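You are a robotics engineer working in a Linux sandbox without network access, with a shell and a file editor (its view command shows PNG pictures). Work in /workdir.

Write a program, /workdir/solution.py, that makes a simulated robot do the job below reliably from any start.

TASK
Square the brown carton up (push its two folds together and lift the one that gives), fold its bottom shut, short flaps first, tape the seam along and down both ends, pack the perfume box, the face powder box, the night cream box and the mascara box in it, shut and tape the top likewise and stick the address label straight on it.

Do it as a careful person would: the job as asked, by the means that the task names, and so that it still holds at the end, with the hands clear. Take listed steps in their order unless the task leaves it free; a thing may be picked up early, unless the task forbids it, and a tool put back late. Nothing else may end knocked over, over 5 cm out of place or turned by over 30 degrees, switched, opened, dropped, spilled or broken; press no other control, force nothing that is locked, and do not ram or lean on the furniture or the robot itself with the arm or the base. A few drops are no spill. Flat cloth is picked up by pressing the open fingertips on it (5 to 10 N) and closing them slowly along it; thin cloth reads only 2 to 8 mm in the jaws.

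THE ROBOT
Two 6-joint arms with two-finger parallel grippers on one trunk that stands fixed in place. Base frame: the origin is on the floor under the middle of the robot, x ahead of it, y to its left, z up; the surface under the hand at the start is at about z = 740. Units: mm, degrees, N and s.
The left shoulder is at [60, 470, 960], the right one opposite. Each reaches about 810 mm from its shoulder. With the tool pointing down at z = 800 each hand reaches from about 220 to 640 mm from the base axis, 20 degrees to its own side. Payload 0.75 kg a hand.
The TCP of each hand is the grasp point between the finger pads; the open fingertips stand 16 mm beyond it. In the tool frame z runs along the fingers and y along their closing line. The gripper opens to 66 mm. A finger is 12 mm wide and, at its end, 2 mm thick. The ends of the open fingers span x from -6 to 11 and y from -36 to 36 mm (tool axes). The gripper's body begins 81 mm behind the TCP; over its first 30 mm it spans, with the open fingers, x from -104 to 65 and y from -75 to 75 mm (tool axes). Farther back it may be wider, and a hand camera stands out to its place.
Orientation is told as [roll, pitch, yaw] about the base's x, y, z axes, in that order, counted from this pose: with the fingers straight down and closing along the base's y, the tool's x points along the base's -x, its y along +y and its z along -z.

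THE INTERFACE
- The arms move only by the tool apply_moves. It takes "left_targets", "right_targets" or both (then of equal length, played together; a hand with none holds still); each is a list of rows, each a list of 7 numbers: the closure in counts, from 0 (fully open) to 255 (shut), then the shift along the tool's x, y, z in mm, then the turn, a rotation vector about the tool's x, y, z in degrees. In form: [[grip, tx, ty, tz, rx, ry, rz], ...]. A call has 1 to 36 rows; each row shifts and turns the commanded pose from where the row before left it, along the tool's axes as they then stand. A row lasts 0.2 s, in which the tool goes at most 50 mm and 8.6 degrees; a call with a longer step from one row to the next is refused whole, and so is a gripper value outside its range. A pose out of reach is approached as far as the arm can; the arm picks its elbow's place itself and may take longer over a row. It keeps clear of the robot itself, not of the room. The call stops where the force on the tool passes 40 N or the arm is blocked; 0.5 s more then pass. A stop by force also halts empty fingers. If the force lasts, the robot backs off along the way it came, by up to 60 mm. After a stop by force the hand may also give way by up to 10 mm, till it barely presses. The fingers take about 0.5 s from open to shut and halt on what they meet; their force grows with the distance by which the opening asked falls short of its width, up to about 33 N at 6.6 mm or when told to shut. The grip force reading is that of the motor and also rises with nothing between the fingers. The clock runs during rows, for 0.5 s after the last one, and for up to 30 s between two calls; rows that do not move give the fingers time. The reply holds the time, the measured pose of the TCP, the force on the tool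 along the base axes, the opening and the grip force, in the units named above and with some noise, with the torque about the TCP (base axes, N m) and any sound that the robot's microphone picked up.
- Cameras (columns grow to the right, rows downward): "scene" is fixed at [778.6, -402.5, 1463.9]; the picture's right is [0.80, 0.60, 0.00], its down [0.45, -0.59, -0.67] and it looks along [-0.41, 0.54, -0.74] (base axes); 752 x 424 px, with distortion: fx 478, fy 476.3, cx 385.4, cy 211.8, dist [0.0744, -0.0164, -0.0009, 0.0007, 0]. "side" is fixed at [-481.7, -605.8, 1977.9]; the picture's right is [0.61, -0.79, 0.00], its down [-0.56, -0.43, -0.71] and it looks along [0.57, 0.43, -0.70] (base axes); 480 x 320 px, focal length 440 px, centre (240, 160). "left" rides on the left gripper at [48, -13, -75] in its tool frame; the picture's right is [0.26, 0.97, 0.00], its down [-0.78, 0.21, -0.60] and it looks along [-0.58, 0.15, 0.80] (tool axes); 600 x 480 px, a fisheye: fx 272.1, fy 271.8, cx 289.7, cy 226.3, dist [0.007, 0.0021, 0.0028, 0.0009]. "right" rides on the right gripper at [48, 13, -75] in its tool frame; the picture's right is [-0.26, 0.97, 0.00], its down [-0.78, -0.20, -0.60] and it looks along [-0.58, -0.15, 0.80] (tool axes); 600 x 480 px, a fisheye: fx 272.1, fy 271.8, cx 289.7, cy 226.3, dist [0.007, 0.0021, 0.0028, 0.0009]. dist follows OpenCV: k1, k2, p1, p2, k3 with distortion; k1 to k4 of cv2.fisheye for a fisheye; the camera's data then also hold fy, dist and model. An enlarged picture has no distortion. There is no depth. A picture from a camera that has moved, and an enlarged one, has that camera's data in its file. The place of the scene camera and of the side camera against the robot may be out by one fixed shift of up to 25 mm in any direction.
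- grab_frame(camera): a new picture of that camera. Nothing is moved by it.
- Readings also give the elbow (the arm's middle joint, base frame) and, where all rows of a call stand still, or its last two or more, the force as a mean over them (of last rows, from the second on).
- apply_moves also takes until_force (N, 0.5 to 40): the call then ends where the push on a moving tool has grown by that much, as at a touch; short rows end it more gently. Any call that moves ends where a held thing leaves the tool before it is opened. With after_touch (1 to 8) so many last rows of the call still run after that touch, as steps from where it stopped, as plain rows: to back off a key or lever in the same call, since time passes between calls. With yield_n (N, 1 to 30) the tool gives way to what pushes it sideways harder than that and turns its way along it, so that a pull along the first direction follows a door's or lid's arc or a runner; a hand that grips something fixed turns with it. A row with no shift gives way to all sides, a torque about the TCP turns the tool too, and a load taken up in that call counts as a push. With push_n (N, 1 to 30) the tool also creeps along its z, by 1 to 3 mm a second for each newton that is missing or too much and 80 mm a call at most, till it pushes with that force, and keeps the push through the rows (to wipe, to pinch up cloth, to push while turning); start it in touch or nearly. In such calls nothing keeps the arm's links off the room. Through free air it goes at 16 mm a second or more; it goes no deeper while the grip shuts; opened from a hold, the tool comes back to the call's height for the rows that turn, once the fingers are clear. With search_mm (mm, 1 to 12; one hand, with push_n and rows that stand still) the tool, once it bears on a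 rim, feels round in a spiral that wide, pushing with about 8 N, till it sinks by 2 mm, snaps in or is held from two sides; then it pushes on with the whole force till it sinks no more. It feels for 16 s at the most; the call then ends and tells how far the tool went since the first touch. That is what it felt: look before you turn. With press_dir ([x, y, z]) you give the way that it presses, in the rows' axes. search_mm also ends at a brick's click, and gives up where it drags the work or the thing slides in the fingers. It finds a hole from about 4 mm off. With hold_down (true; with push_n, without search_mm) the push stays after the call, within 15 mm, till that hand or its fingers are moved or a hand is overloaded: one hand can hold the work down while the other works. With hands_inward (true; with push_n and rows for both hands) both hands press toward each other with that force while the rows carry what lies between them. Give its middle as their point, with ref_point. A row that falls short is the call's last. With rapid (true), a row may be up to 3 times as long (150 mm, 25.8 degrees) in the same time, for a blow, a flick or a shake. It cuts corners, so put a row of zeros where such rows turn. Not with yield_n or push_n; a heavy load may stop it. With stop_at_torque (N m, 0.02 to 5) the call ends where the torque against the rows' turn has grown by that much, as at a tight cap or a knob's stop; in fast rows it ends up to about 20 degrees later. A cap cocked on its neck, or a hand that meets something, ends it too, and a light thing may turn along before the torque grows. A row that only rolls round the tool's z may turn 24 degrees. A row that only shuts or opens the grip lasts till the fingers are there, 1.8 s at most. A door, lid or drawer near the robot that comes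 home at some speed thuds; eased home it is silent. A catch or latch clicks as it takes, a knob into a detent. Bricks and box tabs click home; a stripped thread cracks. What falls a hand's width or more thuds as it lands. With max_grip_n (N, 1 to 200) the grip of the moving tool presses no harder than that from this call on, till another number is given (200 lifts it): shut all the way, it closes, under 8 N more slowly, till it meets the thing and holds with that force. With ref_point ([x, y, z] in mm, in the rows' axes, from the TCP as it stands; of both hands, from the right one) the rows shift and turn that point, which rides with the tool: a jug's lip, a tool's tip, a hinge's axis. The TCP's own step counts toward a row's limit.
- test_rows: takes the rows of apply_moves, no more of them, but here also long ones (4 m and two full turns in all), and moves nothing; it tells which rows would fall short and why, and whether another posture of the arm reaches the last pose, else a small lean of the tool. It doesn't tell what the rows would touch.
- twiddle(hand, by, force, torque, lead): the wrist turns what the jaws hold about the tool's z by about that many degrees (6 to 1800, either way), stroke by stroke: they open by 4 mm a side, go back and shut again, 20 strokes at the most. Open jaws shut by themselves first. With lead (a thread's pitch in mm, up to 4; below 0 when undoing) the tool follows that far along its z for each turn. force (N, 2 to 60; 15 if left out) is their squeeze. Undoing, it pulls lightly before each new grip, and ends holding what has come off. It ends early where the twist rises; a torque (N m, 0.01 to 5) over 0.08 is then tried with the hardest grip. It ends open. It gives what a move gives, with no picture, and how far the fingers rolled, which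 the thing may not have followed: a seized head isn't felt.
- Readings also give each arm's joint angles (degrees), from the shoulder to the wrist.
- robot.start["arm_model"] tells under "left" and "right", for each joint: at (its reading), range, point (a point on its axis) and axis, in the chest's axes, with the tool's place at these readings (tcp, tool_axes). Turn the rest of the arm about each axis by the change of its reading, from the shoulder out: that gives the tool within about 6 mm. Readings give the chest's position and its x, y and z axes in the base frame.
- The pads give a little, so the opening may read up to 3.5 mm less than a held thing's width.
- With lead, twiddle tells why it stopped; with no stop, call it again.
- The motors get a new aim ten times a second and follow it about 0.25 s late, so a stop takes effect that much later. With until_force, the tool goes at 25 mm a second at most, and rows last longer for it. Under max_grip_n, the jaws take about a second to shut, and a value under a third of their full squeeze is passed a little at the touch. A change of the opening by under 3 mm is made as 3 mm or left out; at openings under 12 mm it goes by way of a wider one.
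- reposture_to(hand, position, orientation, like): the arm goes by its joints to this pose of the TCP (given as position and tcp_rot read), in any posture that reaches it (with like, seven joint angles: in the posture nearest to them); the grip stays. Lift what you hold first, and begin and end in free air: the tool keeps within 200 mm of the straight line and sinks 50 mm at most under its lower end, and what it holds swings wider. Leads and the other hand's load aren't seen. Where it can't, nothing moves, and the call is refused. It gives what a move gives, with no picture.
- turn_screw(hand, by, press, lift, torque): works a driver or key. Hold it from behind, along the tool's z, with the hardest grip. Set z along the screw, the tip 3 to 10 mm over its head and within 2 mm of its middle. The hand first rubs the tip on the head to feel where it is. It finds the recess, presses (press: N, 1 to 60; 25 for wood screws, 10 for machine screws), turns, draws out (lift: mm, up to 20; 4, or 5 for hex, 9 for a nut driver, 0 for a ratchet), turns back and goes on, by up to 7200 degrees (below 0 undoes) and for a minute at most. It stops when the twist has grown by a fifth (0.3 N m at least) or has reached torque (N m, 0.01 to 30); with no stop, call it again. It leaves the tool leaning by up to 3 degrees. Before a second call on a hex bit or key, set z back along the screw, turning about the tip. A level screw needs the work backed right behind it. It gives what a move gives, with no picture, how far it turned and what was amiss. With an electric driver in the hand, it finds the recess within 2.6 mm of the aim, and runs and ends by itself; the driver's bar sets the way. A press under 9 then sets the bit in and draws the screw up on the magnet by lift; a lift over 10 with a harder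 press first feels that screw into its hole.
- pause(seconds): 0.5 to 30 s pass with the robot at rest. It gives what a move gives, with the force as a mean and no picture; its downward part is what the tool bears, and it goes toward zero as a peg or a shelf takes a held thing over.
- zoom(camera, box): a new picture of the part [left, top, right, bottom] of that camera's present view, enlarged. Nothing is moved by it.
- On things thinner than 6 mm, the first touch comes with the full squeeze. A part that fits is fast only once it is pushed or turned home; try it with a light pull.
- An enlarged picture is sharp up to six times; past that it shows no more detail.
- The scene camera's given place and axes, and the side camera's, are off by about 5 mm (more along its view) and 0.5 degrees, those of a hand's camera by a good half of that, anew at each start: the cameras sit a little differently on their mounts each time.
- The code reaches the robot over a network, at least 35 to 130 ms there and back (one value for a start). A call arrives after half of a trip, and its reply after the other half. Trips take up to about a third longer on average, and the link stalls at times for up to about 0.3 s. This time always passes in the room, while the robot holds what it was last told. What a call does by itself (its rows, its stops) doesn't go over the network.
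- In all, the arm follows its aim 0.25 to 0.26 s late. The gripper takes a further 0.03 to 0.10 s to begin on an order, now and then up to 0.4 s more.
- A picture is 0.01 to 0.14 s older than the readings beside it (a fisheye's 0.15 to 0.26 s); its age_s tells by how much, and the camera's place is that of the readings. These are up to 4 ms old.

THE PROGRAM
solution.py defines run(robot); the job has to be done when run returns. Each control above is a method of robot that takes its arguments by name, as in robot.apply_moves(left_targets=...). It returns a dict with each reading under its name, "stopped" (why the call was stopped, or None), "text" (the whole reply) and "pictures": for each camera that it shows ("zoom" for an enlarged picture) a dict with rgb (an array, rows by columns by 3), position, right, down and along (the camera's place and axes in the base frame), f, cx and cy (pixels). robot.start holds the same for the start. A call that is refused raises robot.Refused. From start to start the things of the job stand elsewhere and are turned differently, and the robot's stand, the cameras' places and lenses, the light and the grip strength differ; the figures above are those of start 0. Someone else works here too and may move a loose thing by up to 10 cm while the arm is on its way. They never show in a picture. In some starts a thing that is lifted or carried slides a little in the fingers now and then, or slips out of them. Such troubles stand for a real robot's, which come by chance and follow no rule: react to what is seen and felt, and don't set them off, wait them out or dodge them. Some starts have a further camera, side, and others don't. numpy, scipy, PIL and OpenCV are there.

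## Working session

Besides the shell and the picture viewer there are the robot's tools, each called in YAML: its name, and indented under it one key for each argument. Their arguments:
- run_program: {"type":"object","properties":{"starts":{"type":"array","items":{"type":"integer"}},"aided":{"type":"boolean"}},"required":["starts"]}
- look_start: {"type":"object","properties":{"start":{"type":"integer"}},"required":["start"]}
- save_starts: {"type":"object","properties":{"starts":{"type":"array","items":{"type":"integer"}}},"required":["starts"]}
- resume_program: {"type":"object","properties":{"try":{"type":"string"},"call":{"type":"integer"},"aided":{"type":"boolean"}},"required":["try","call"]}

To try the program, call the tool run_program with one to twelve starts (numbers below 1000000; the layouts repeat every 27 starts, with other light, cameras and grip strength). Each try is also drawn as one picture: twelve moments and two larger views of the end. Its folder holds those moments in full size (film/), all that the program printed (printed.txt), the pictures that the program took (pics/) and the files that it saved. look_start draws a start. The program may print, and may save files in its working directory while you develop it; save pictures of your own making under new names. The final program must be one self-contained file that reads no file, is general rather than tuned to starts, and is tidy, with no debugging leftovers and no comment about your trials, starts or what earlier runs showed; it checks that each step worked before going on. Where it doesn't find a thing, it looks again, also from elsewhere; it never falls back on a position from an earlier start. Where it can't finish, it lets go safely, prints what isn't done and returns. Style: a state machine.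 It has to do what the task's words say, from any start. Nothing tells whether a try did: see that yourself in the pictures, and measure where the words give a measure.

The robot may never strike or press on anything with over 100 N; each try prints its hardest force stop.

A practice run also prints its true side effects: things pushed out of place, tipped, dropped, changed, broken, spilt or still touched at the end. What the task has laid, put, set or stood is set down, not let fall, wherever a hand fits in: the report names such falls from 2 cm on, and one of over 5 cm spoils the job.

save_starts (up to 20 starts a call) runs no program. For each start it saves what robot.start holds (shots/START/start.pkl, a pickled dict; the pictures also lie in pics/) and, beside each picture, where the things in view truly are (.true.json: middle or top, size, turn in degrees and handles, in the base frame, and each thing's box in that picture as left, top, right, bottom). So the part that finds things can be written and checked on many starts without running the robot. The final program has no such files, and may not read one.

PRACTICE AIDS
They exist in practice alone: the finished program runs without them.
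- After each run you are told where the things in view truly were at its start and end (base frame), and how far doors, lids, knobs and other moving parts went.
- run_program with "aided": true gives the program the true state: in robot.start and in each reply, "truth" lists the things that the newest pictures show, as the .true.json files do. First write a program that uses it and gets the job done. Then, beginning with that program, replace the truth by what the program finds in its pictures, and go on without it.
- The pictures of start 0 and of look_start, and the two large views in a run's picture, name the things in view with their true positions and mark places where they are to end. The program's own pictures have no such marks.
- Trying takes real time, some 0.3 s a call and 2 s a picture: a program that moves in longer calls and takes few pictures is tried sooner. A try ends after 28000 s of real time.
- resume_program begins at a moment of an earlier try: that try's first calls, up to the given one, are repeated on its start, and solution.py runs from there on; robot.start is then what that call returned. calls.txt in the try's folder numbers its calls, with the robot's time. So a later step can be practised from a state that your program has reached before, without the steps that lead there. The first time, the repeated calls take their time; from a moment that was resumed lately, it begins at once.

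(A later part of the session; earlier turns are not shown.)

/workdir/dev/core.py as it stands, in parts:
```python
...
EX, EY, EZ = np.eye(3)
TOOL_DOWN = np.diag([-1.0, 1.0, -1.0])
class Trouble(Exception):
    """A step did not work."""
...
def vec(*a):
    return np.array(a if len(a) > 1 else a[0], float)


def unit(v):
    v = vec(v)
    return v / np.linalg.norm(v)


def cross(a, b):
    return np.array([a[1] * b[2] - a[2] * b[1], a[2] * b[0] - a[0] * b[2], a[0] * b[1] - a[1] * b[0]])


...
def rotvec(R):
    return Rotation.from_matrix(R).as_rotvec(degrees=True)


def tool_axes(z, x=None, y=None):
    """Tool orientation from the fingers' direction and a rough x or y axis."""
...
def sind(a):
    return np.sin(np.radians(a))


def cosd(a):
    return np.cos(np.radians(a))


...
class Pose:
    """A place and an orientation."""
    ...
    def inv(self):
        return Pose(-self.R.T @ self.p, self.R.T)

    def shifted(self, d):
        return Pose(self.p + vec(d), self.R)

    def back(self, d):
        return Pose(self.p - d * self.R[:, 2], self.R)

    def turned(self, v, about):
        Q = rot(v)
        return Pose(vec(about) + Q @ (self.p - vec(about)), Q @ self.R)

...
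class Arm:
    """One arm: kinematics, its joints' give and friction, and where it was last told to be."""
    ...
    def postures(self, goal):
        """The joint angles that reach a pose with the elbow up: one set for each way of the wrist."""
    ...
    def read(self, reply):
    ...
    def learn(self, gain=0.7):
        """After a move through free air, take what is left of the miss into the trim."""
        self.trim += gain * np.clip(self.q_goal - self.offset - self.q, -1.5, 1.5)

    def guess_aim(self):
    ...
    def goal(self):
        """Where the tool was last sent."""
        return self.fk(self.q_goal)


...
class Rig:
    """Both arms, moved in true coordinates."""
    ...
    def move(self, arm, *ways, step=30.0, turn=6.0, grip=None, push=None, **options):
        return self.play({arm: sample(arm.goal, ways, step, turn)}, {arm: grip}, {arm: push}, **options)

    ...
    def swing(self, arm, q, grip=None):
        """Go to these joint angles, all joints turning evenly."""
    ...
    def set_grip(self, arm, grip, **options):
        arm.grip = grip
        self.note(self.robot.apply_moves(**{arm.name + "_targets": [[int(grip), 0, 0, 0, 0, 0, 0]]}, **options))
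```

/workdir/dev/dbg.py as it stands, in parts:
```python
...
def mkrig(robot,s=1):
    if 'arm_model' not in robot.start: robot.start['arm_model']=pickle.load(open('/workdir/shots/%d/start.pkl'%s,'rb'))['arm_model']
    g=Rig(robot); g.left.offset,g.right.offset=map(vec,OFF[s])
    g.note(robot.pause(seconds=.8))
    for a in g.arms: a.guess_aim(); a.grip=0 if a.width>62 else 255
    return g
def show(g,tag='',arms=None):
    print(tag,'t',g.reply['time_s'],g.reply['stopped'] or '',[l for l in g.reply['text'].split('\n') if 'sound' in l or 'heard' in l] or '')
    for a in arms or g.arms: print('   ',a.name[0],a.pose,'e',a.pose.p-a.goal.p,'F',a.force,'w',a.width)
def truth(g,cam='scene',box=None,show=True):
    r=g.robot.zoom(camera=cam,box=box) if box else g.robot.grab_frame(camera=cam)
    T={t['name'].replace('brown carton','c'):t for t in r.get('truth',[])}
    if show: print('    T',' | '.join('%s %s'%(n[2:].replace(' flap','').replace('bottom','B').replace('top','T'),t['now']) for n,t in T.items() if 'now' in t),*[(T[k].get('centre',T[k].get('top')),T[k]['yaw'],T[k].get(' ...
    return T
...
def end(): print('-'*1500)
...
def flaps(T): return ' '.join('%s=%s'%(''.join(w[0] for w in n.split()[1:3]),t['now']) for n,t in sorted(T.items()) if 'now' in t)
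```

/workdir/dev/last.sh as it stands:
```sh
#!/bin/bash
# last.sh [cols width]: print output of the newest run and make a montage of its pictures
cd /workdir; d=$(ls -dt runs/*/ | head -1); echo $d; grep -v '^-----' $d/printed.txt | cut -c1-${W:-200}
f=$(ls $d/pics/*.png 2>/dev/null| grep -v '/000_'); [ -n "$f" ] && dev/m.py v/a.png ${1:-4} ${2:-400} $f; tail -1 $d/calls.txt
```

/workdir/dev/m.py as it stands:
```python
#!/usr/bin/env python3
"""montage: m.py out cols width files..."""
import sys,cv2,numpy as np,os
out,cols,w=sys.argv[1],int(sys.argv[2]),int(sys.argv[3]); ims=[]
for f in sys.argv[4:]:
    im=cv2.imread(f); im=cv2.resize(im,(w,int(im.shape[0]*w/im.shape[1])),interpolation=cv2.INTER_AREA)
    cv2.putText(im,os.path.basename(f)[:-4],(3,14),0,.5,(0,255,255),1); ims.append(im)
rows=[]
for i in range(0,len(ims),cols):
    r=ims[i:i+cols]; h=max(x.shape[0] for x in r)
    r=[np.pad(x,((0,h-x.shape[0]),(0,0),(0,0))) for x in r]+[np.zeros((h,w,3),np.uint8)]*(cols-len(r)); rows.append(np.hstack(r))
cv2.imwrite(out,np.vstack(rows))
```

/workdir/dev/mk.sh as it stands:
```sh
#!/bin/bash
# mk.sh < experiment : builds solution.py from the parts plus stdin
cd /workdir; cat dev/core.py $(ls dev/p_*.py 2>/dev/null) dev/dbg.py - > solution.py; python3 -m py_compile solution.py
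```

```bash
cd /workdir && W=300 dev/last.sh 4 400
```

```text
runs/020_start1/
bb=0.0 bt=0.0 bw=134.2 fb=0.2 ft=0.0 lb=1.4 lt=0.0 lw=45.8
[array([  73.1,   15.7,  146.9, -159.6,   73.7,  -96. ]), array([ 73.1,  15.7, 146.9,  20.4, -73.7,  84. ])] [ 21.3   4.8 107.7  27.6  61.8 -86.2]
[ 71.7  15.5 147.2  20.8 -73.1  78.7] [ 73.1  15.7 146.9  20.4 -73.7  84. ]
grip t 98.5  
    l [292.6   7.4 877.7] z[ 58. -82.   4.] y[  -0.   -5. -100.] e [ -5.6 -10.8  31.7] F [-1.5  2.6  1.9] w 0.0
bb=0.0 bt=0.0 bw=140.2 fb=0.2 lb=1.4 lw=39.8 rb=-0.0 rt=0.4 rw=39.8
bb=0.0 bt=0.0 bw=140.2 fb=0.2 lb=1.4 lw=39.8 rb=-0.0 rt=0.4 rw=39.8
[array([ 58.9,  11.8, 120.9,   3.1, -24.9, 112.1])]
30 bb=0.0 bt=0.0 bw=140.2 fb=0.2 lb=1.4 lw=39.8 rb=-0.0 rt=0.4 rw=39.8 [ 336.5    1.4 1013. ] z[ 51. -82. -27.] y[-50.  -3. -86.] [ 59.4  10.1 116.7   6.7 -20.4 106.2]
[array([ 52.9,  10.6, 112. ,  86.5,  14.6,  47.9]), array([  52.9,   10.6,  112. ,  -93.5,  -14.6, -132.1])]
Traceback (most recent call last):
  File "solution.py", line 358, in run
    g.move(L,G2.turned(w*a,G2.p),step=15,turn=5);T=truth(g,'scene',box,0); print(a,flaps(T),L.pose,L.q)
    ~~~~~~^^^^^^^^^^^^^^^^^^^^^^^^^^^^^^^^^^^^^^
  File "solution.py", line 283, in move
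    return self.play({arm: sample(arm.goal, ways, step, turn)}, {arm: grip}, {arm: push}, **options)
           ~~~~~~~~~^^^^^^^^^^^^^^^^^^^^^^^^^^^^^^^^^^^^^^^^^^^^^^^^^^^^^^^^^^^^^^^^^^^^^^^^^^^^^^^^
  File "solution.py", line 267, in play
    rows = {arm: arm.rows(padded(track), padded((grips or {}).get(arm)), padded((pushes or {}).get(arm)))
                 ~~~~~~~~^^^^^^^^^^^^^^^^^^^^^^^^^^^^^^^^^^^^^^^^^^^^^^^^^^^^^^^^^^^^^^^^^^^^^^^^^^^^^^^^
  File "solution.py", line 201, in rows
    raise Trouble("the %s arm does not reach %s" % (self.name, goal.p.round()))
<run_path>.Trouble: the left arm does not reach [338.  18. 976.]
89 102.7 s zoom
```

View /workdir/v/a.png

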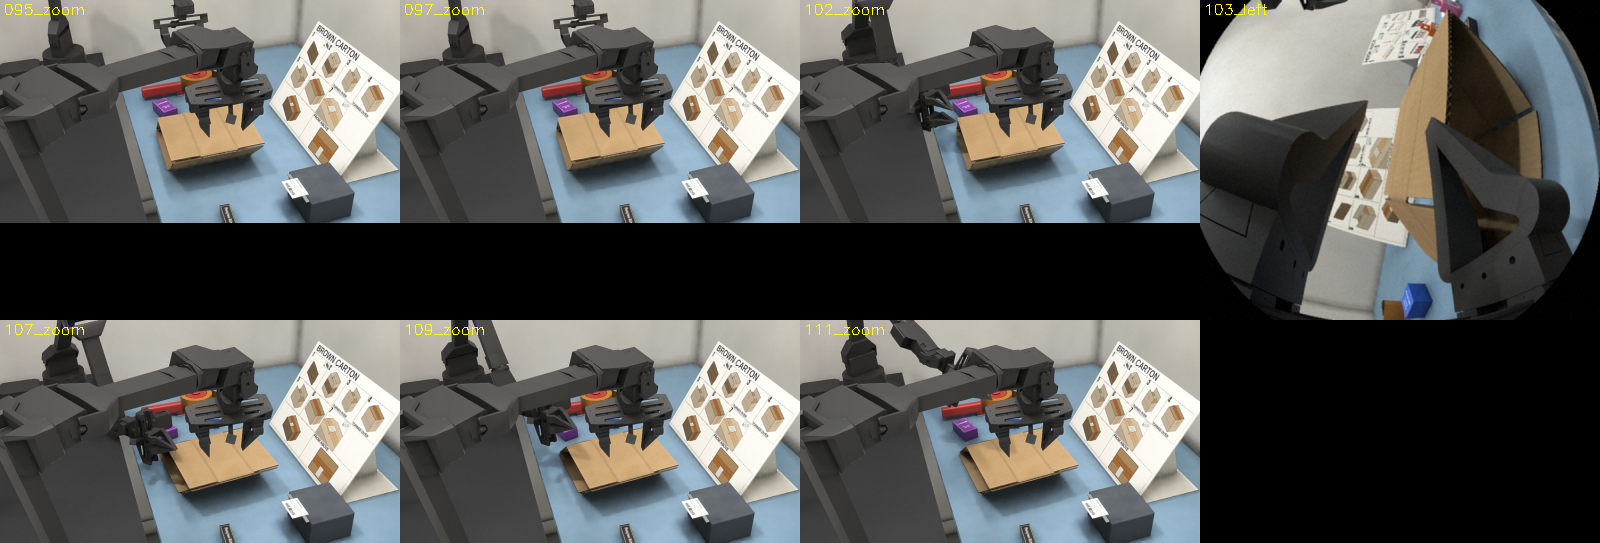

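```bash
cd /workdir && python3 - <<'E'
s=open('dev/core.py').read()
s=s.replace('''        self.trim += gain * np.clip(self.q_goal - self.offset - self.q, -1.5, 1.5)
''','''        miss = self.q_goal - self.offset - self.q
        if np.abs(miss).max() < 2.5:
            self.trim = np.clip(self.trim + gain * miss, -1.5, 1.5)
''')
open('dev/core.py','w').write(s)
E
dev/mk.sh <<'E'
def run(robot):
    g=mkrig(robot); L,R=g.arms
    for x,y,Rm in ((120,-150,TOOL_DOWN),(160,-150,TOOL_DOWN),(180,-150,TOOL_DOWN),(200,-150,TOOL_DOWN),(220,-150,TOOL_DOWN),(200,-350,TOOL_DOWN),(240,-470,TOOL_DOWN),(320,-100,tool_axes((.7,.7,0),x=(0,0,-1))),(360,-100,tool_axes((.7,.7,0),x=(0,0,-1)))):
        s=R.aim.inv()@Pose((x,y,960),Rm); rows=[[0]+s.p.tolist()+rotvec(s.R).tolist()]+[[0]+(Rm.T@(0,0,-10)).tolist()+[0,0,0]]*22
        try: r=robot.test_rows(right_targets=rows); print(x,y,r['text'][:500].replace('\n',' '))
        except robot.Refused as e: print(x,y,e)
    end()
E
```

```text
(no output)
```

run_program:
  starts: [1]

```text
start 1: the program ran to its end; ended at 2 s after 10 calls; force stops 0; side effects: none; picture: runs/021_start1/film.png
truly, at the start (base frame, mm): perfume box middle [323.0, 280.0, 757.0], turned 13.0 degrees; brown carton inside top [355.0, 105.0, 813.0], turned -90.0 degrees; face powder box middle [459.0, -317.0, 752.0], turned -10.0 degrees; night cream box middle [473.0, 291.0, 758.0], turned 164.0 degrees; mascara box middle [359.0, -225.0, 751.0], turned 175.0 degrees; address label middle [513.0, -240.0, 815.0], turned -90.0 degrees; brown carton left bottom flap middle [318.0, 135.0, 748.0], turned to 0.0 degrees (shut 90.0, open 0.0); brown carton front bottom flap middle [314.0, 105.0, 742.0], turned to 0.0 degrees (shut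 90.0, open 0.0); brown carton left wall middle [395.0, 135.0, 748.0], turned to 2.0 degrees (shut 90.0, open 0.0); brown carton back bottom flap middle [314.0, -35.0, 751.0], turned to 0.0 degrees (shut 90.0, open 0.0); brown carton right bottom flap middle [318.0, -65.0, 744.0], turned to -0.0 degrees (shut 90.0, open 0.0); brown carton left top flap middle [472.0, 135.0, 748.0], turned to 0.0 degrees (shut 90.0, open 0.0); brown carton front top flap middle [476.0, 105.0, 742.0], turned to 0.0 degrees (shut 90.0, open 0.0); brown carton back wall middle [395.0, -35.0, 751.0], turned to 178.0 degrees (shut 90.0, open 0.0); brown carton right wall middle [395.0, -65.0, 744.0], turned to 2.0 degrees (shut 90.0, open 0.0); brown carton back top flap middle [476.0, -35.0, 751.0], turned to 0.0 degrees (shut 90.0, open 0.0)
truly, at the end (base frame, mm): perfume box middle [323.0, 280.0, 757.0], turned 13.0 degrees; brown carton inside top [355.0, 105.0, 813.0], turned -90.0 degrees; face powder box middle [459.0, -317.0, 752.0], turned -10.0 degrees; night cream box middle [473.0, 291.0, 758.0], turned 164.0 degrees; mascara box middle [359.0, -225.0, 751.0], turned 175.0 degrees; address label middle [513.0, -240.0, 815.0], turned -90.0 degrees; brown carton left bottom flap middle [318.0, 135.0, 748.0], turned to 0.0 degrees (shut 90.0, open 0.0); brown carton front bottom flap middle [314.0, 105.0, 742.0], turned to 0.0 degrees (shut 90.0, open 0.0); brown carton left wall middle [395.0, 135.0, 748.0], turned to 2.0 degrees (shut 90.0, open 0.0); brown carton back bottom flap middle [314.0, -35.0, 751.0], turned to 0.0 degrees (shut 90.0, open 0.0); brown carton right bottom flap middle [318.0, -65.0, 744.0], turned to -0.0 degrees (shut 90.0, open 0.0); brown carton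 left top flap middle [472.0, 135.0, 748.0], turned to 0.0 degrees (shut 90.0, open 0.0); brown carton front top flap middle [476.0, 105.0, 742.0], turned to 0.0 degrees (shut 90.0, open 0.0); brown carton back wall middle [395.0, -35.0, 751.0], turned to 178.0 degrees (shut 90.0, open 0.0); brown carton right wall middle [395.0, -65.0, 744.0], turned to 2.0 degrees (shut 90.0, open 0.0); brown carton back top flap middle [476.0, -35.0, 751.0], turned to 0.0 degrees (shut 90.0, open 0.0)
truly, parts that move: brown carton left bottom flap turns from 90 (shut) to 0 (open) degrees: 0 at the start, 0 to 0 on the way, 0 at the end; brown carton front bottom flap turns from 90 (shut) to 0 (open) degrees: 0 at the start, 0 to 0 on the way, 0 at the end; brown carton left wall turns from 90 (shut) to 0 (open) degrees: 2 at the start, 2 to 2 on the way, 2 at the end; brown carton back bottom flap turns from 90 (shut) to 0 (open) degrees: 0 at the start, 0 to 0 on the way, 0 at the end; brown carton right bottom flap turns from 90 (shut) to 0 (open) degrees: -0 at the start, -0 to -0 on the way, -0 at the end; brown carton left top flap turns from 90 (shut) to 0 (open) degrees: 0 at the start, 0 to 0 on the way, 0 at the end; brown carton front top flap turns from 90 (shut) to 0 (open) degrees: 0 at the start, 0 to 0 on the way, 0 at the end; brown carton back wall turns from 90 (shut) to 0 (open) degrees: 178 at the start, 178 to 178 on the way, 178 at the end
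 the last pose from here; it does with the tool turned by [0.0, 30.0, 0.0] degrees about the base axes)
240 -470 right hand would fall short: row 22, 23 (row 22: the arm would meet the robot's body; short by 6.0 mm and 0.0 degrees; no clear posture reaches the last pose from here; it does with the tool turned by [-11.0, 11.0, 0.0] degrees about the base axes)
320 -100 right hand would fall short: row 8, 9, 10, 11, 12, 13, 14, 15, 16, 17, 18, 19, 20, 21, 22, 23 (row 8: joint 6 at its end (1 is at the shoulder); short by 11.0 mm and 1.0 degrees; no clear posture reaches the last pose from here; it does with the tool turned by [0.0, 0.0, 15.0] degrees about the base axes)
360 -100 right hand would fall short: row 7, 8, 9, 10, 11, 12, 13, 14, 15, 16, 17, 18, 19, 20, 21, 22, 23 (row 7: joint 6 at its end (1 is at the shoulder); short by 11.0 mm and 1.0 degrees; no clear posture reaches the last pose from here; it does with the tool turned by [-11.0, 11.0, 0.0] degrees about the base axes)
---------------------------------------------------------------------------------------------------------------------------------------------------------------------------------------------------------------------------------------------------------------------------------------------------------------------------------------------------------------------------------------------------------------------------------------------------------------------------------------------------------------------------------------------------------------------------------------------------------------------------------------------------------------------------------------------------------------------------------------------------------------------------------------------------------------------------------------------------------------------------------------------------------------------------------------------------------------------------------------------------------------------------------------------------------------------------------------------------------------------------------------------------------------------------------------------------------------------------------------------------------------------------------------------------------------------------------------------------------------------------------------------------------------------------------------------------------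---------------------------------------------------------------------------------------------------
```

```bash
cd /workdir && W=420 dev/last.sh 4 400
```

```text
runs/021_start1/
120 -150 right hand would fall short: row 12, 13, 14, 15, 16, 17, 18, 19, 20, 21, 22, 23 (row 12: the arm would meet the robot's body; short by 5.0 mm and 0.0 degrees; no clear posture reaches the last pose from here)
160 -150 right hand would fall short: row 12, 13, 14, 15, 16, 17, 18, 19, 20, 21, 22, 23 (row 12: the arm would meet the robot's body; short by 5.0 mm and 0.0 degrees; no clear posture reaches the last pose from here)
180 -150 right hand would fall short: row 12, 13, 14, 15, 16, 17, 18, 19, 20, 21, 22, 23 (row 12: the arm would meet the robot's body; short by 5.0 mm and 0.0 degrees; no clear posture reaches the last pose from here)
200 -150 right hand would fall short: row 18, 19, 20, 21, 22, 23 (row 18: the arm would meet the robot's body; short by 6.0 mm and 0.0 degrees; no clear posture reaches the last pose from here; it does with the tool turned by [0.0, 30.0, 0.0] degrees about the base axes)
220 -150 right hand would fall short: row 21, 22, 23 (row 21: the arm would meet the robot's body; short by 9.0 mm and 0.0 degrees; no clear posture reaches the last pose from here; it does with the tool turned by [0.0, 15.0, 0.0] degrees about the base axes)
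200 -350 right hand would fall short: row 18, 19, 20, 21, 22, 23 (row 18: the arm would meet the robot's body; short by 6.0 mm and 0.0 degrees; no clear posture reaches the last pose from here; it does with the tool turned by [0.0, 30.0, 0.0] degrees about the base axes)
240 -470 right hand would fall short: row 22, 23 (row 22: the arm would meet the robot's body; short by 6.0 mm and 0.0 degrees; no clear posture reaches the last pose from here; it does with the tool turned by [-11.0, 11.0, 0.0] degrees about the base axes)
320 -100 right hand would fall short: row 8, 9, 10, 11, 12, 13, 14, 15, 16, 17, 18, 19, 20, 21, 22, 23 (row 8: joint 6 at its end (1 is at the shoulder); short by 11.0 mm and 1.0 degrees; no clear posture reaches the last pose from here; it does with the tool turned by [0.0, 0.0, 15.0] degrees about the base axes)
360 -100 right hand would fall short: row 7, 8, 9, 10, 11, 12, 13, 14, 15, 16, 17, 18, 19, 20, 21, 22, 23 (row 7: joint 6 at its end (1 is at the shoulder); short by 11.0 mm and 1.0 degrees; no clear posture reaches the last pose from here; it does with the tool turned by [-11.0, 11.0, 0.0] degrees about the base axes)
10 2.3 s test_rows
```

```bash
cd /workdir
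dev/mk.sh <<'E'
def run(robot):
    g=mkrig(robot); L,R=g.arms
    box=[170,60,500,330]
    g.swing(L,vec(20,0,90,0,80,20),grip=0)
    T=truth(g,'scene',box,0); print(flaps(T)); f=T['c right bottom flap']
    c=vec(f['centre']); h=vec(f['pivot']); u=unit(h-c); d=unit(f['axis']); d*=-np.sign(d[2]); n=cross(u,d); w=cross(EZ,u)
    z=cosd(52)*u+sind(52)*d
    G=Pose(c-u*12+d*0,tool_axes(z,x=-u))
    q=R.postures(G.back(110)); print(G,q,R.postures(G),R.q)
    g.move(R,R.goal.shifted((-40,-60,0)))
    g.swing(R,q[0],grip=150); print(R.q,R.q_goal)
    g.move(R,G.back(60),free=True); T=truth(g,'scene',box,0);T=truth(g,'right',None,0)
    g.move(R,G,step=12); g.set_grip(R,255); show(g,'grip',[R]); T=truth(g,'scene',box,0); print(flaps(T))
    G1=G.shifted((0,0,60)); g.move(R,G1,step=10);T=truth(g,'scene',box,0); print(flaps(T))
    G2=G1.shifted((0,0,70)); g.move(R,G2,step=10);T=truth(g,'scene',box,0); print(flaps(T))
    for a in (30,60,90):
        print(R.postures(G2.turned(w*a,G2.p)))
        g.move(R,G2.turned(w*a,G2.p),step=15,turn=5);T=truth(g,'scene',box,0); print(a,flaps(T),R.pose,R.q)
    end()
E
```

```text
(no output)
```

resume_program:
  try: "020_start1"
  call: 89
  aided: true

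```text
start 1: the program ran to its end; ended at 133 s after 23 calls; force stops 0; side effects: none; picture: runs/022_start1/film.png
truly, at the start (base frame, mm): perfume box middle [323.0, 280.0, 757.0], turned 13.0 degrees; brown carton inside top [355.0, 105.0, 813.0], turned -90.0 degrees; face powder box middle [459.0, -317.0, 752.0], turned -10.0 degrees; night cream box middle [473.0, 291.0, 758.0], turned 164.0 degrees; mascara box middle [359.0, -225.0, 751.0], turned 175.0 degrees; address label middle [513.0, -240.0, 815.0], turned -90.0 degrees; brown carton left bottom flap middle [318.0, 135.0, 748.0], turned to 0.0 degrees (shut 90.0, open 0.0); brown carton front bottom flap middle [314.0, 105.0, 742.0], turned to 0.0 degrees (shut 90.0, open 0.0); brown carton left wall middle [395.0, 135.0, 748.0], turned to 2.0 degrees (shut 90.0, open 0.0); brown carton back bottom flap middle [314.0, -35.0, 751.0], turned to 0.0 degrees (shut 90.0, open 0.0); brown carton right bottom flap middle [318.0, -65.0, 744.0], turned to -0.0 degrees (shut 90.0, open 0.0); brown carton left top flap middle [472.0, 135.0, 748.0], turned to 0.0 degrees (shut 90.0, open 0.0); brown carton front top flap middle [476.0, 105.0, 742.0], turned to 0.0 degrees (shut 90.0, open 0.0); brown carton back wall middle [395.0, -35.0, 751.0], turned to 178.0 degrees (shut 90.0, open 0.0); brown carton right wall middle [395.0, -65.0, 744.0], turned to 2.0 degrees (shut 90.0, open 0.0); brown carton back top flap middle [476.0, -35.0, 751.0], turned to 0.0 degrees (shut 90.0, open 0.0)
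truly, at the end (base frame, mm): brown carton middle [346.0, 145.0, 759.0], turned -66.0 degrees; perfume box middle [323.0, 286.0, 757.0], turned 16.0 degrees; brown carton inside top [315.0, 117.0, 830.0], turned -66.0 degrees; face powder box middle [459.0, -317.0, 752.0], turned -10.0 degrees; night cream box middle [473.0, 291.0, 758.0], turned 164.0 degrees; mascara box middle [359.0, -225.0, 751.0], turned 175.0 degrees; address label middle [513.0, -240.0, 815.0], turned -90.0 degrees; brown carton back bottom flap middle [325.0, -9.0, 812.0], turned to -0.8 degrees (shut 90.0, open 0.0); brown carton right bottom flap middle [342.0, -37.0, 767.0], turned to 1.1 degrees (shut 90.0, open 0.0); brown carton back wall middle [400.0, 24.0, 812.0], turned to 149.7 degrees (shut 90.0, open 0.0); brown carton right wall middle [413.0, -6.0, 766.0], turned to 30.3 degrees (shut 90.0, open 0.0); brown carton back top flap middle [474.0, 58.0, 812.0], turned to -0.3 degrees (shut 90.0, open 0.0); brown carton right top flap middle [484.0, 26.0, 766.0], turned to 0.4 degrees (shut 90.0, open 0.0); brown carton front bottom flap middle [272.0, 112.0, 759.0], turned to 0.6 degrees (shut 90.0, open 0.0); brown carton left bottom flap middle [262.0, 144.0, 804.0], turned to 1.0 degrees (shut 90.0, open 0.0); brown carton left wall middle [332.0, 175.0, 804.0], turned to 30.3 degrees (shut 90.0, open 0.0)
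truly, parts that move: brown carton left bottom flap turns from 90 (shut) to 0 (open) degrees: 0 at the start, 0 to 1.4 on the way, 1 at the end; brown carton front bottom flap turns from 90 (shut) to 0 (open) degrees: 0 at the start, 0 to 0.6 on the way, 0.6 at the end; brown carton left wall turns from 90 (shut) to 0 (open) degrees: 2 at the start, 2 to 45.8 on the way, 30.3 at the end; brown carton back bottom flap turns from 90 (shut) to 0 (open) degrees: 0 at the start, -1.8 to 0 on the way, -0.8 at the end; brown carton right bottom flap turns from 90 (shut) to 0 (open) degrees: -0 at the start, -1.6 to 1.4 on the way, 1.1 at the end; brown carton left top flap turns from 90 (shut) to 0 (open) degrees: 0 at the start, 0 to 0 on the way, 0 at the end; brown carton front top flap turns from 90 (shut) to 0 (open) degrees: 0 at the start, 0 to 0 on the way, 0 at the end; brown carton back wall turns from 90 (shut) to 0 (open) degrees: 178 at the start, 134.2 to 178 on the way, 149.7 at the end
b=1.4 lw=39.6 rb=1.4 rt=0.4 rw=39.6
bb=0.0 bt=0.0 bw=147.1 fb=0.2 lb=1.4 lw=32.9 rb=-0.7 rt=0.4 rw=32.9
bb=0.0 bt=0.0 bw=147.4 fb=0.2 lb=1.4 lw=32.6 rb=-0.7 rt=0.4 rw=32.6
[array([ 52.4,  10.3, 116.4,  41.2,  16.5,  42.7]), array([  52.4,   10.3,  116.4, -138.8,  -16.5, -137.3])]
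30 bb=0.0 bt=0.0 bw=143.5 fb=0.2 lb=1.4 lw=36.5 rb=-1.6 rt=0.4 rw=36.5 [324.4 -66.3 916.4] z[ 25.  62. -75.] y[35. 66. 67.] [  53.5   10.   116.9 -142.2  -17.5 -129.8]
[array([ 43.8,  18.6, 101.8,  46.2,  49.3,  52.3]), array([  43.8,   18.6,  101.8, -133.8,  -49.3, -127.7])]
60 bb=-1.8 bt=-2.0 bw=143.7 fb=0.2 lb=1.4 lw=36.3 rb=0.7 rt=4.6 rw=36.3 [340.6 -68.2 926.9] z[-12.  62. -78.] y[60. 67. 44.] [  43.4   17.8  101.2 -136.1  -50.  -124.5]
[array([37.9, 31.5, 87.4, 54.2, 76.4, 63.8]), array([  37.9,   31.5,   87.4, -125.8,  -76.4, -116.2])]
90 bb=-0.8 bt=-0.3 bw=149.7 fb=0.6 lb=1.0 lw=30.3 rb=1.1 rt=0.4 rw=30.3 [324.6 -65.5 916.9] z[-53.  58. -62.] y[73. 68.  0.] [  38.8   31.2   87.7 -127.8  -77.7 -110.5]
------------------------------------------------------------------------------------------------------------------------------------------------------------------------------------------------------------------------------------------------------------------------------------------------------------------------------------------------------------------------------------------------------------------------------------------------------------------------------------------------------------------------------------------------------------------------------------------------------------------------------------------------------------------------------------------------------------------------------------------------------------------------------------------------------------------------------------------------------------------------------------------------------------------------------------------------------------------------------------------------------------------------------------------------------------------------------------------------------------------------------------------------------------------------------------------------------------------------------------------------------------------------------------------------------------------------------------------------------------------------------------------------------------------------------------------------------------------------------------------------------------------------------------------------------------
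```

```bash
cd /workdir && W=300 dev/last.sh 4 400
```

```text
runs/022_start1/
bb=0.0 bt=0.0 bw=140.2 lb=1.4 lt=0.0 lw=39.8 rb=-0.0 rt=0.4 rw=39.8
[324.  -65.7 787. ] z[ 58.  64. -50.] y[-4. 64. 77.] [array([  67.5,   15.9,  148.1, -155.9,   44.8, -124.4]), array([ 67.5,  15.9, 148.1,  24.1, -44.8,  55.6])] [array([  61.7,   34.6,  127.1, -162.2,   42.1, -123.3]), array([ 61.7,  34.6, 127.1,  17.8, -42.1,  56.7])] [ 29.7  -6.  103.7  14.2  73.
[  67.8   15.6  148.4 -157.1   43.2 -119.4] [  67.5   15.9  148.1 -155.9   44.8 -124.4]
grip t 121.0  
    r [323.9 -64.3 787.6] z[ 58.  64. -50.] y[-4. 64. 77.] e [-0.1  1.3  0.6] F [-1.6 -2.1  2.3] w 2.3
bb=0.0 bt=0.0 bw=140.4 fb=0.2 lb=1.4 lw=39.6 rb=1.4 rt=0.4 rw=39.6
bb=0.0 bt=0.0 bw=147.1 fb=0.2 lb=1.4 lw=32.9 rb=-0.7 rt=0.4 rw=32.9
bb=0.0 bt=0.0 bw=147.4 fb=0.2 lb=1.4 lw=32.6 rb=-0.7 rt=0.4 rw=32.6
[array([ 52.4,  10.3, 116.4,  41.2,  16.5,  42.7]), array([  52.4,   10.3,  116.4, -138.8,  -16.5, -137.3])]
30 bb=0.0 bt=0.0 bw=143.5 fb=0.2 lb=1.4 lw=36.5 rb=-1.6 rt=0.4 rw=36.5 [324.4 -66.3 916.4] z[ 25.  62. -75.] y[35. 66. 67.] [  53.5   10.   116.9 -142.2  -17.5 -129.8]
[array([ 43.8,  18.6, 101.8,  46.2,  49.3,  52.3]), array([  43.8,   18.6,  101.8, -133.8,  -49.3, -127.7])]
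60 bb=-1.8 bt=-2.0 bw=143.7 fb=0.2 lb=1.4 lw=36.3 rb=0.7 rt=4.6 rw=36.3 [340.6 -68.2 926.9] z[-12.  62. -78.] y[60. 67. 44.] [  43.4   17.8  101.2 -136.1  -50.  -124.5]
[array([37.9, 31.5, 87.4, 54.2, 76.4, 63.8]), array([  37.9,   31.5,   87.4, -125.8,  -76.4, -116.2])]
90 bb=-0.8 bt=-0.3 bw=149.7 fb=0.6 lb=1.0 lw=30.3 rb=1.1 rt=0.4 rw=30.3 [324.6 -65.5 916.9] z[-53.  58. -62.] y[73. 68.  0.] [  38.8   31.2   87.7 -127.8  -77.7 -110.5]
112 133.2 s zoom
```

View /workdir/v/a.png

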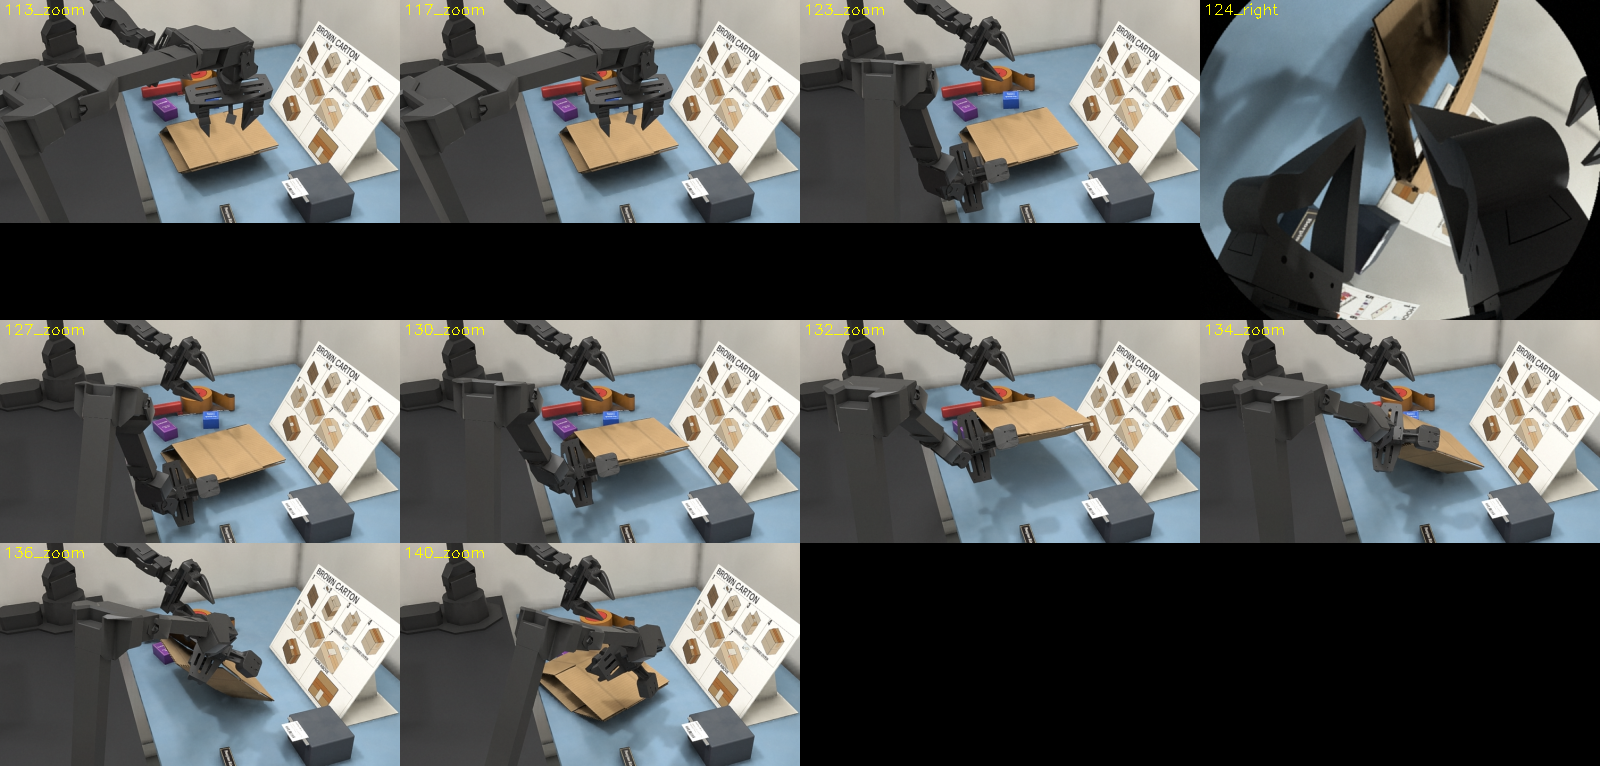

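```bash
cd /workdir && sed -n 100,106p runs/022_start1/calls.txt
dev/mk.sh <<'E'
def run(robot):
    g=mkrig(robot); L,R=g.arms
    box=[170,60,500,330]
    T=truth(g,'scene',box,0); print(flaps(T)); f=T['c right bottom flap']
    u=unit(vec(T['c right wall']['centre'])-vec(f['pivot'])); print(u)
    G2=Pose((330,-60,1010),R.goal.R); g.move(R,G2,step=15)
    ax=unit(cross(u,-EZ)); ang=np.degrees(np.arccos(-u[2]))
    G3=G2.turned(ax*ang,G2.p); g.move(R,G3,turn=4);T=truth(g,'scene',box,0); print(flaps(T),R.pose,R.q)
    d=unit(T['c right bottom flap']['axis']); print(d); d*=np.sign(d[0])
    yaw=np.degrees(np.arctan2(d[1],d[0])); G4=G3.turned(-yaw*EZ,G3.p); G4=Pose((360,-20,1000),G4.R); print(R.postures(G4))
    g.move(R,G4,turn=4); g.move(R,G4.shifted((0,0,-55)),step=8);T=truth(g,'scene',box,0); print(flaps(T),R.pose,R.q,R.force)
    print({k:(t['pivot'],t['centre']) for k,t in T.items() if 'pivot' in t})
    end()
E
```

```text
100 121.0 s apply_moves
101 121.1 s zoom
102 123.1 s apply_moves
103 123.2 s zoom
104 125.5 s apply_moves
105 125.6 s zoom
106 127.4 s apply_moves
```

resume_program:
  try: "022_start1"
  call: 104
  aided: true

```text
start 1: the program crashed; ended at 127 s after 2 calls; force stops 0; side effects: pc carton right bottom is still touched; picture: runs/023_start1/film.png
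truly, at the start (base frame, mm): perfume box middle [323.0, 280.0, 757.0], turned 13.0 degrees; brown carton inside top [355.0, 105.0, 813.0], turned -90.0 degrees; face powder box middle [459.0, -317.0, 752.0], turned -10.0 degrees; night cream box middle [473.0, 291.0, 758.0], turned 164.0 degrees; mascara box middle [359.0, -225.0, 751.0], turned 175.0 degrees; address label middle [513.0, -240.0, 815.0], turned -90.0 degrees; brown carton left bottom flap middle [318.0, 135.0, 748.0], turned to 0.0 degrees (shut 90.0, open 0.0); brown carton front bottom flap middle [314.0, 105.0, 742.0], turned to 0.0 degrees (shut 90.0, open 0.0); brown carton left wall middle [395.0, 135.0, 748.0], turned to 2.0 degrees (shut 90.0, open 0.0); brown carton back bottom flap middle [314.0, -35.0, 751.0], turned to 0.0 degrees (shut 90.0, open 0.0); brown carton right bottom flap middle [318.0, -65.0, 744.0], turned to -0.0 degrees (shut 90.0, open 0.0); brown carton left top flap middle [472.0, 135.0, 748.0], turned to 0.0 degrees (shut 90.0, open 0.0); brown carton front top flap middle [476.0, 105.0, 742.0], turned to 0.0 degrees (shut 90.0, open 0.0); brown carton back wall middle [395.0, -35.0, 751.0], turned to 178.0 degrees (shut 90.0, open 0.0); brown carton right wall middle [395.0, -65.0, 744.0], turned to 2.0 degrees (shut 90.0, open 0.0); brown carton back top flap middle [476.0, -35.0, 751.0], turned to 0.0 degrees (shut 90.0, open 0.0)
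truly, at the end (base frame, mm): brown carton middle [420.0, 95.0, 854.0], turned -84.0 degrees; perfume box middle [323.0, 286.0, 757.0], turned 15.0 degrees; brown carton inside top [385.0, 101.0, 928.0], turned -84.0 degrees; face powder box middle [459.0, -317.0, 752.0], turned -10.0 degrees; night cream box middle [473.0, 291.0, 758.0], turned 164.0 degrees; mascara box middle [359.0, -225.0, 751.0], turned 175.0 degrees; address label middle [513.0, -240.0, 815.0], turned -90.0 degrees; brown carton right bottom flap middle [362.0, -65.0, 918.0], turned to -0.7 degrees (shut 90.0, open 0.0); brown carton back bottom flap middle [356.0, -18.0, 954.0], turned to 0.0 degrees (shut 90.0, open 0.0); brown carton back wall middle [437.0, -10.0, 948.0], turned to 147.4 degrees (shut 90.0, open 0.0); brown carton right wall middle [438.0, -58.0, 913.0], turned to 32.6 degrees (shut 90.0, open 0.0); brown carton back top flap middle [517.0, -3.0, 942.0], turned to 0.0 degrees (shut 90.0, open 0.0); brown carton left bottom flap middle [341.0, 134.0, 895.0], turned to 1.4 degrees (shut 90.0, open 0.0); brown carton left wall middle [418.0, 142.0, 890.0], turned to 32.6 degrees (shut 90.0, open 0.0); brown carton front bottom flap middle [339.0, 87.0, 861.0], turned to 0.2 degrees (shut 90.0, open 0.0); brown carton right top flap middle [515.0, -50.0, 907.0], turned to 0.4 degrees (shut 90.0, open 0.0)
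truly, parts that move: brown carton left bottom flap turns from 90 (shut) to 0 (open) degrees: 0 at the start, 0 to 1.4 on the way, 1.4 at the end; brown carton front bottom flap turns from 90 (shut) to 0 (open) degrees: 0 at the start, 0 to 0.2 on the way, 0.2 at the end; brown carton left wall turns from 90 (shut) to 0 (open) degrees: 2 at the start, 2 to 40.1 on the way, 32.6 at the end; brown carton back bottom flap turns from 90 (shut) to 0 (open) degrees: 0 at the start, 0 to 0 on the way, 0 at the end; brown carton right bottom flap turns from 90 (shut) to 0 (open) degrees: -0 at the start, -0.7 to 1.4 on the way, -0.7 at the end; brown carton left top flap turns from 90 (shut) to 0 (open) degrees: 0 at the start, 0 to 0 on the way, 0 at the end; brown carton front top flap turns from 90 (shut) to 0 (open) degrees: 0 at the start, 0 to 0.4 on the way, 0.4 at the end; brown carton back wall turns from 90 (shut) to 0 (open) degrees: 178 at the start, 139.9 to 178 on the way, 147.4 at the end
bb=0.0 bt=0.0 bw=147.4 fb=0.2 lb=1.4 lw=32.6 rb=-0.7 rt=0.4 rw=32.6
[ 1.   0.1 -0.1]
Traceback (most recent call last):
  File "solution.py", line 350, in run
    G2=Pose((330,-60,1010),R.goal.R); g.move(R,G2,step=15)
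                                      ~~~~~~^^^^^^^^^^^^^^
  File "solution.py", line 285, in move
    return self.play({arm: sample(arm.goal, ways, step, turn)}, {arm: grip}, {arm: push}, **options)
           ~~~~~~~~~^^^^^^^^^^^^^^^^^^^^^^^^^^^^^^^^^^^^^^^^^^^^^^^^^^^^^^^^^^^^^^^^^^^^^^^^^^^^^^^^
  File "solution.py", line 269, in play
    rows = {arm: arm.rows(padded(track), padded((grips or {}).get(arm)), padded((pushes or {}).get(arm)))
                 ~~~~~~~~^^^^^^^^^^^^^^^^^^^^^^^^^^^^^^^^^^^^^^^^^^^^^^^^^^^^^^^^^^^^^^^^^^^^^^^^^^^^^^^^
  File "solution.py", line 201, in rows
    raise Trouble("the %s arm does not reach %s" % (self.name, goal.p.round()))
<run_path>.Trouble: the right arm does not reach [328. -61. 983.]
```

```bash
cd /workdir && W=900 dev/last.sh 4 400
```

```text
runs/023_start1/
bb=0.0 bt=0.0 bw=147.4 fb=0.2 lb=1.4 lw=32.6 rb=-0.7 rt=0.4 rw=32.6
[ 1.   0.1 -0.1]
Traceback (most recent call last):
  File "solution.py", line 350, in run
    G2=Pose((330,-60,1010),R.goal.R); g.move(R,G2,step=15)
                                      ~~~~~~^^^^^^^^^^^^^^
  File "solution.py", line 285, in move
    return self.play({arm: sample(arm.goal, ways, step, turn)}, {arm: grip}, {arm: push}, **options)
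           ~~~~~~~~~^^^^^^^^^^^^^^^^^^^^^^^^^^^^^^^^^^^^^^^^^^^^^^^^^^^^^^^^^^^^^^^^^^^^^^^^^^^^^^^^
  File "solution.py", line 269, in play
    rows = {arm: arm.rows(padded(track), padded((grips or {}).get(arm)), padded((pushes or {}).get(arm)))
                 ~~~~~~~~^^^^^^^^^^^^^^^^^^^^^^^^^^^^^^^^^^^^^^^^^^^^^^^^^^^^^^^^^^^^^^^^^^^^^^^^^^^^^^^^
  File "solution.py", line 201, in rows
    raise Trouble("the %s arm does not reach %s" % (self.name, goal.p.round()))
<run_path>.Trouble: the right arm does not reach [328. -61. 983.]
106 127.0 s zoom
```

View /workdir/v/a.png

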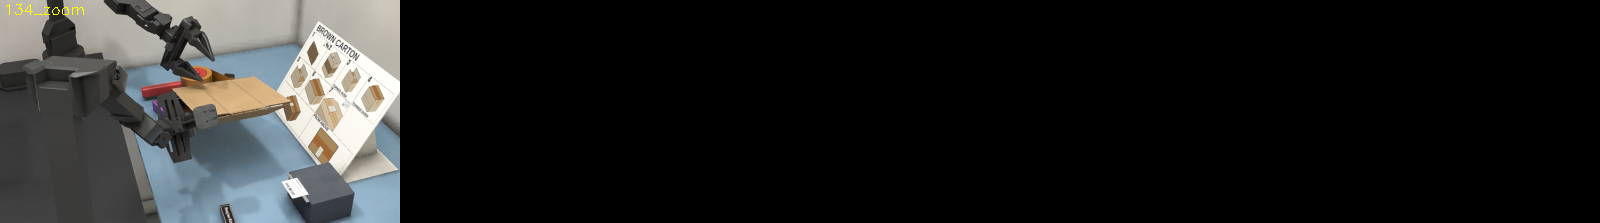

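```bash
cd /workdir && cat >> dev/dbg.py <<'E'
def go(g,a,P,grip=None):
    qs=a.postures(P)
    if not qs: raise Trouble('no posture %s'%P)
    q=min(qs,key=lambda q:np.abs(q-a.q_goal).sum()); g.swing(a,q,grip); return q
E
dev/mk.sh <<'E'
def run(robot):
    g=mkrig(robot); L,R=g.arms
    box=[170,60,500,330]
    T=truth(g,'scene',box,0); print(flaps(T)); f=T['c right bottom flap']
    u=unit(vec(T['c right wall']['centre'])-vec(f['pivot']))
    G2=Pose((330,-60,1010),R.goal.R)
    ax=unit(cross(u,-EZ)); ang=np.degrees(np.arccos(-u[2]))
    print(go(g,R,G2.turned(ax*ang/2,G2.p)))
    G3=G2.turned(ax*ang,G2.p); print(go(g,R,G3));T=truth(g,'scene',box,0); print(flaps(T),R.pose,R.q)
    d=unit(T['c right bottom flap']['axis']); print(d); d*=np.sign(d[0])
    yaw=np.degrees(np.arctan2(d[1],d[0])); G4=G3.turned(-yaw*EZ,G3.p); G4=Pose((350,-20,1000),G4.R); print(R.postures(G4))
    go(g,R,G4); g.move(R,G4.shifted((0,0,-55)),step=8);T=truth(g,'scene',box,0); print(flaps(T),R.pose,R.q,R.force)
    print({k:(t['pivot'],t['centre']) for k,t in T.items() if 'pivot' in t})
    end()
E
```

```text
(no output)
```

resume_program:
  try: "022_start1"
  call: 104
  aided: true

```text
start 1: the program crashed; ended at 132 s after 5 calls; force stops 0; side effects: pc carton right bottom is still touched; pc carton left bottom is still touched; pc carton back bottom is still touched; picture: runs/024_start1/film.png
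truly, at the start (base frame, mm): perfume box middle [323.0, 280.0, 757.0], turned 13.0 degrees; brown carton inside top [355.0, 105.0, 813.0], turned -90.0 degrees; face powder box middle [459.0, -317.0, 752.0], turned -10.0 degrees; night cream box middle [473.0, 291.0, 758.0], turned 164.0 degrees; mascara box middle [359.0, -225.0, 751.0], turned 175.0 degrees; address label middle [513.0, -240.0, 815.0], turned -90.0 degrees; brown carton left bottom flap middle [318.0, 135.0, 748.0], turned to 0.0 degrees (shut 90.0, open 0.0); brown carton front bottom flap middle [314.0, 105.0, 742.0], turned to 0.0 degrees (shut 90.0, open 0.0); brown carton left wall middle [395.0, 135.0, 748.0], turned to 2.0 degrees (shut 90.0, open 0.0); brown carton back bottom flap middle [314.0, -35.0, 751.0], turned to 0.0 degrees (shut 90.0, open 0.0); brown carton right bottom flap middle [318.0, -65.0, 744.0], turned to -0.0 degrees (shut 90.0, open 0.0); brown carton left top flap middle [472.0, 135.0, 748.0], turned to 0.0 degrees (shut 90.0, open 0.0); brown carton front top flap middle [476.0, 105.0, 742.0], turned to 0.0 degrees (shut 90.0, open 0.0); brown carton back wall middle [395.0, -35.0, 751.0], turned to 178.0 degrees (shut 90.0, open 0.0); brown carton right wall middle [395.0, -65.0, 744.0], turned to 2.0 degrees (shut 90.0, open 0.0); brown carton back top flap middle [476.0, -35.0, 751.0], turned to 0.0 degrees (shut 90.0, open 0.0)
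truly, at the end (base frame, mm): brown carton middle [249.0, 79.0, 894.0], turned -71.0 degrees; perfume box middle [323.0, 286.0, 757.0], turned 15.0 degrees; brown carton inside top [318.0, 103.0, 933.0], turned -71.0 degrees; face powder box middle [459.0, -317.0, 752.0], turned -10.0 degrees; night cream box middle [473.0, 291.0, 758.0], turned 164.0 degrees; mascara box middle [359.0, -225.0, 751.0], turned 175.0 degrees; address label middle [513.0, -240.0, 815.0], turned -90.0 degrees; brown carton right bottom flap middle [332.0, -65.0, 973.0], turned to -1.9 degrees (shut 90.0, open 0.0); brown carton back bottom flap middle [353.0, -16.0, 976.0], turned to 0.4 degrees (shut 90.0, open 0.0); brown carton right wall middle [332.0, -65.0, 896.0], turned to 26.4 degrees (shut 90.0, open 0.0); brown carton back wall middle [352.0, -18.0, 895.0], turned to 153.6 degrees (shut 90.0, open 0.0); brown carton front bottom flap middle [251.0, 81.0, 976.0], turned to 0.2 degrees (shut 90.0, open 0.0); brown carton left bottom flap middle [270.0, 128.0, 971.0], turned to 1.1 degrees (shut 90.0, open 0.0); brown carton left wall middle [270.0, 127.0, 893.0], turned to 26.4 degrees (shut 90.0, open 0.0); brown carton right top flap middle [331.0, -67.0, 818.0], turned to 0.4 degrees (shut 90.0, open 0.0); brown carton back top flap middle [351.0, -19.0, 813.0], turned to 0.0 degrees (shut 90.0, open 0.0)
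truly, parts that move: brown carton left bottom flap turns from 90 (shut) to 0 (open) degrees: 0 at the start, 0 to 1.4 on the way, 1.1 at the end; brown carton front bottom flap turns from 90 (shut) to 0 (open) degrees: 0 at the start, 0 to 0.2 on the way, 0.2 at the end; brown carton left wall turns from 90 (shut) to 0 (open) degrees: 2 at the start, 2 to 32.6 on the way, 26.4 at the end; brown carton back bottom flap turns from 90 (shut) to 0 (open) degrees: 0 at the start, 0 to 0.4 on the way, 0.4 at the end; brown carton right bottom flap turns from 90 (shut) to 0 (open) degrees: -0 at the start, -2 to -0 on the way, -1.9 at the end; brown carton left top flap turns from 90 (shut) to 0 (open) degrees: 0 at the start, 0 to 0 on the way, 0 at the end; brown carton front top flap turns from 90 (shut) to 0 (open) degrees: 0 at the start, 0 to 0 on the way, 0 at the end; brown carton back wall turns from 90 (shut) to 0 (open) degrees: 178 at the start, 147.4 to 178 on the way, 153.6 at the end
bb=0.0 bt=0.0 bw=147.4 fb=0.2 lb=1.4 lw=32.6 rb=-0.7 rt=0.4 rw=32.6
[  48.6    7.5   98.  -151.5  -46.5 -115.8]
[  38.9   25.4   76.8 -131.1  -84.4 -104.4]
bb=0.4 bt=0.0 bw=153.6 fb=0.2 lb=1.1 lw=26.4 rb=-1.9 rt=0.4 rw=26.4 [ 329.4  -60.3 1010.7] z[-51.  55. -67.] y[71. 70.  4.] [  39.8   25.3   76.8 -133.   -86.3  -98.8]
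[-0.7  0.7  0. ]
[]
Traceback (most recent call last):
  File "solution.py", line 360, in run
    go(g,R,G4); g.move(R,G4.shifted((0,0,-55)),step=8);T=truth(g,'scene',box,0); print(flaps(T),R.pose,R.q,R.force)
    ~~^^^^^^^^
  File "solution.py", line 347, in go
    if not qs: raise Trouble('no posture %s'%P)
               ^^^^^^^^^^^^^^^^^^^^^^^^^^^^^^^^
<run_path>.Trouble: no posture [ 350.  -20. 1000.] z[-75.   4. -66.] y[  2. 100.   4.]
```

```bash
cd /workdir && W=900 dev/last.sh 3 500 | tail -n 8
```

```text
  File "solution.py", line 360, in run
    go(g,R,G4); g.move(R,G4.shifted((0,0,-55)),step=8);T=truth(g,'scene',box,0); print(flaps(T),R.pose,R.q,R.force)
    ~~^^^^^^^^
  File "solution.py", line 347, in go
    if not qs: raise Trouble('no posture %s'%P)
               ^^^^^^^^^^^^^^^^^^^^^^^^^^^^^^^^
<run_path>.Trouble: no posture [ 350.  -20. 1000.] z[-75.   4. -66.] y[  2. 100.   4.]
109 131.9 s zoom
```

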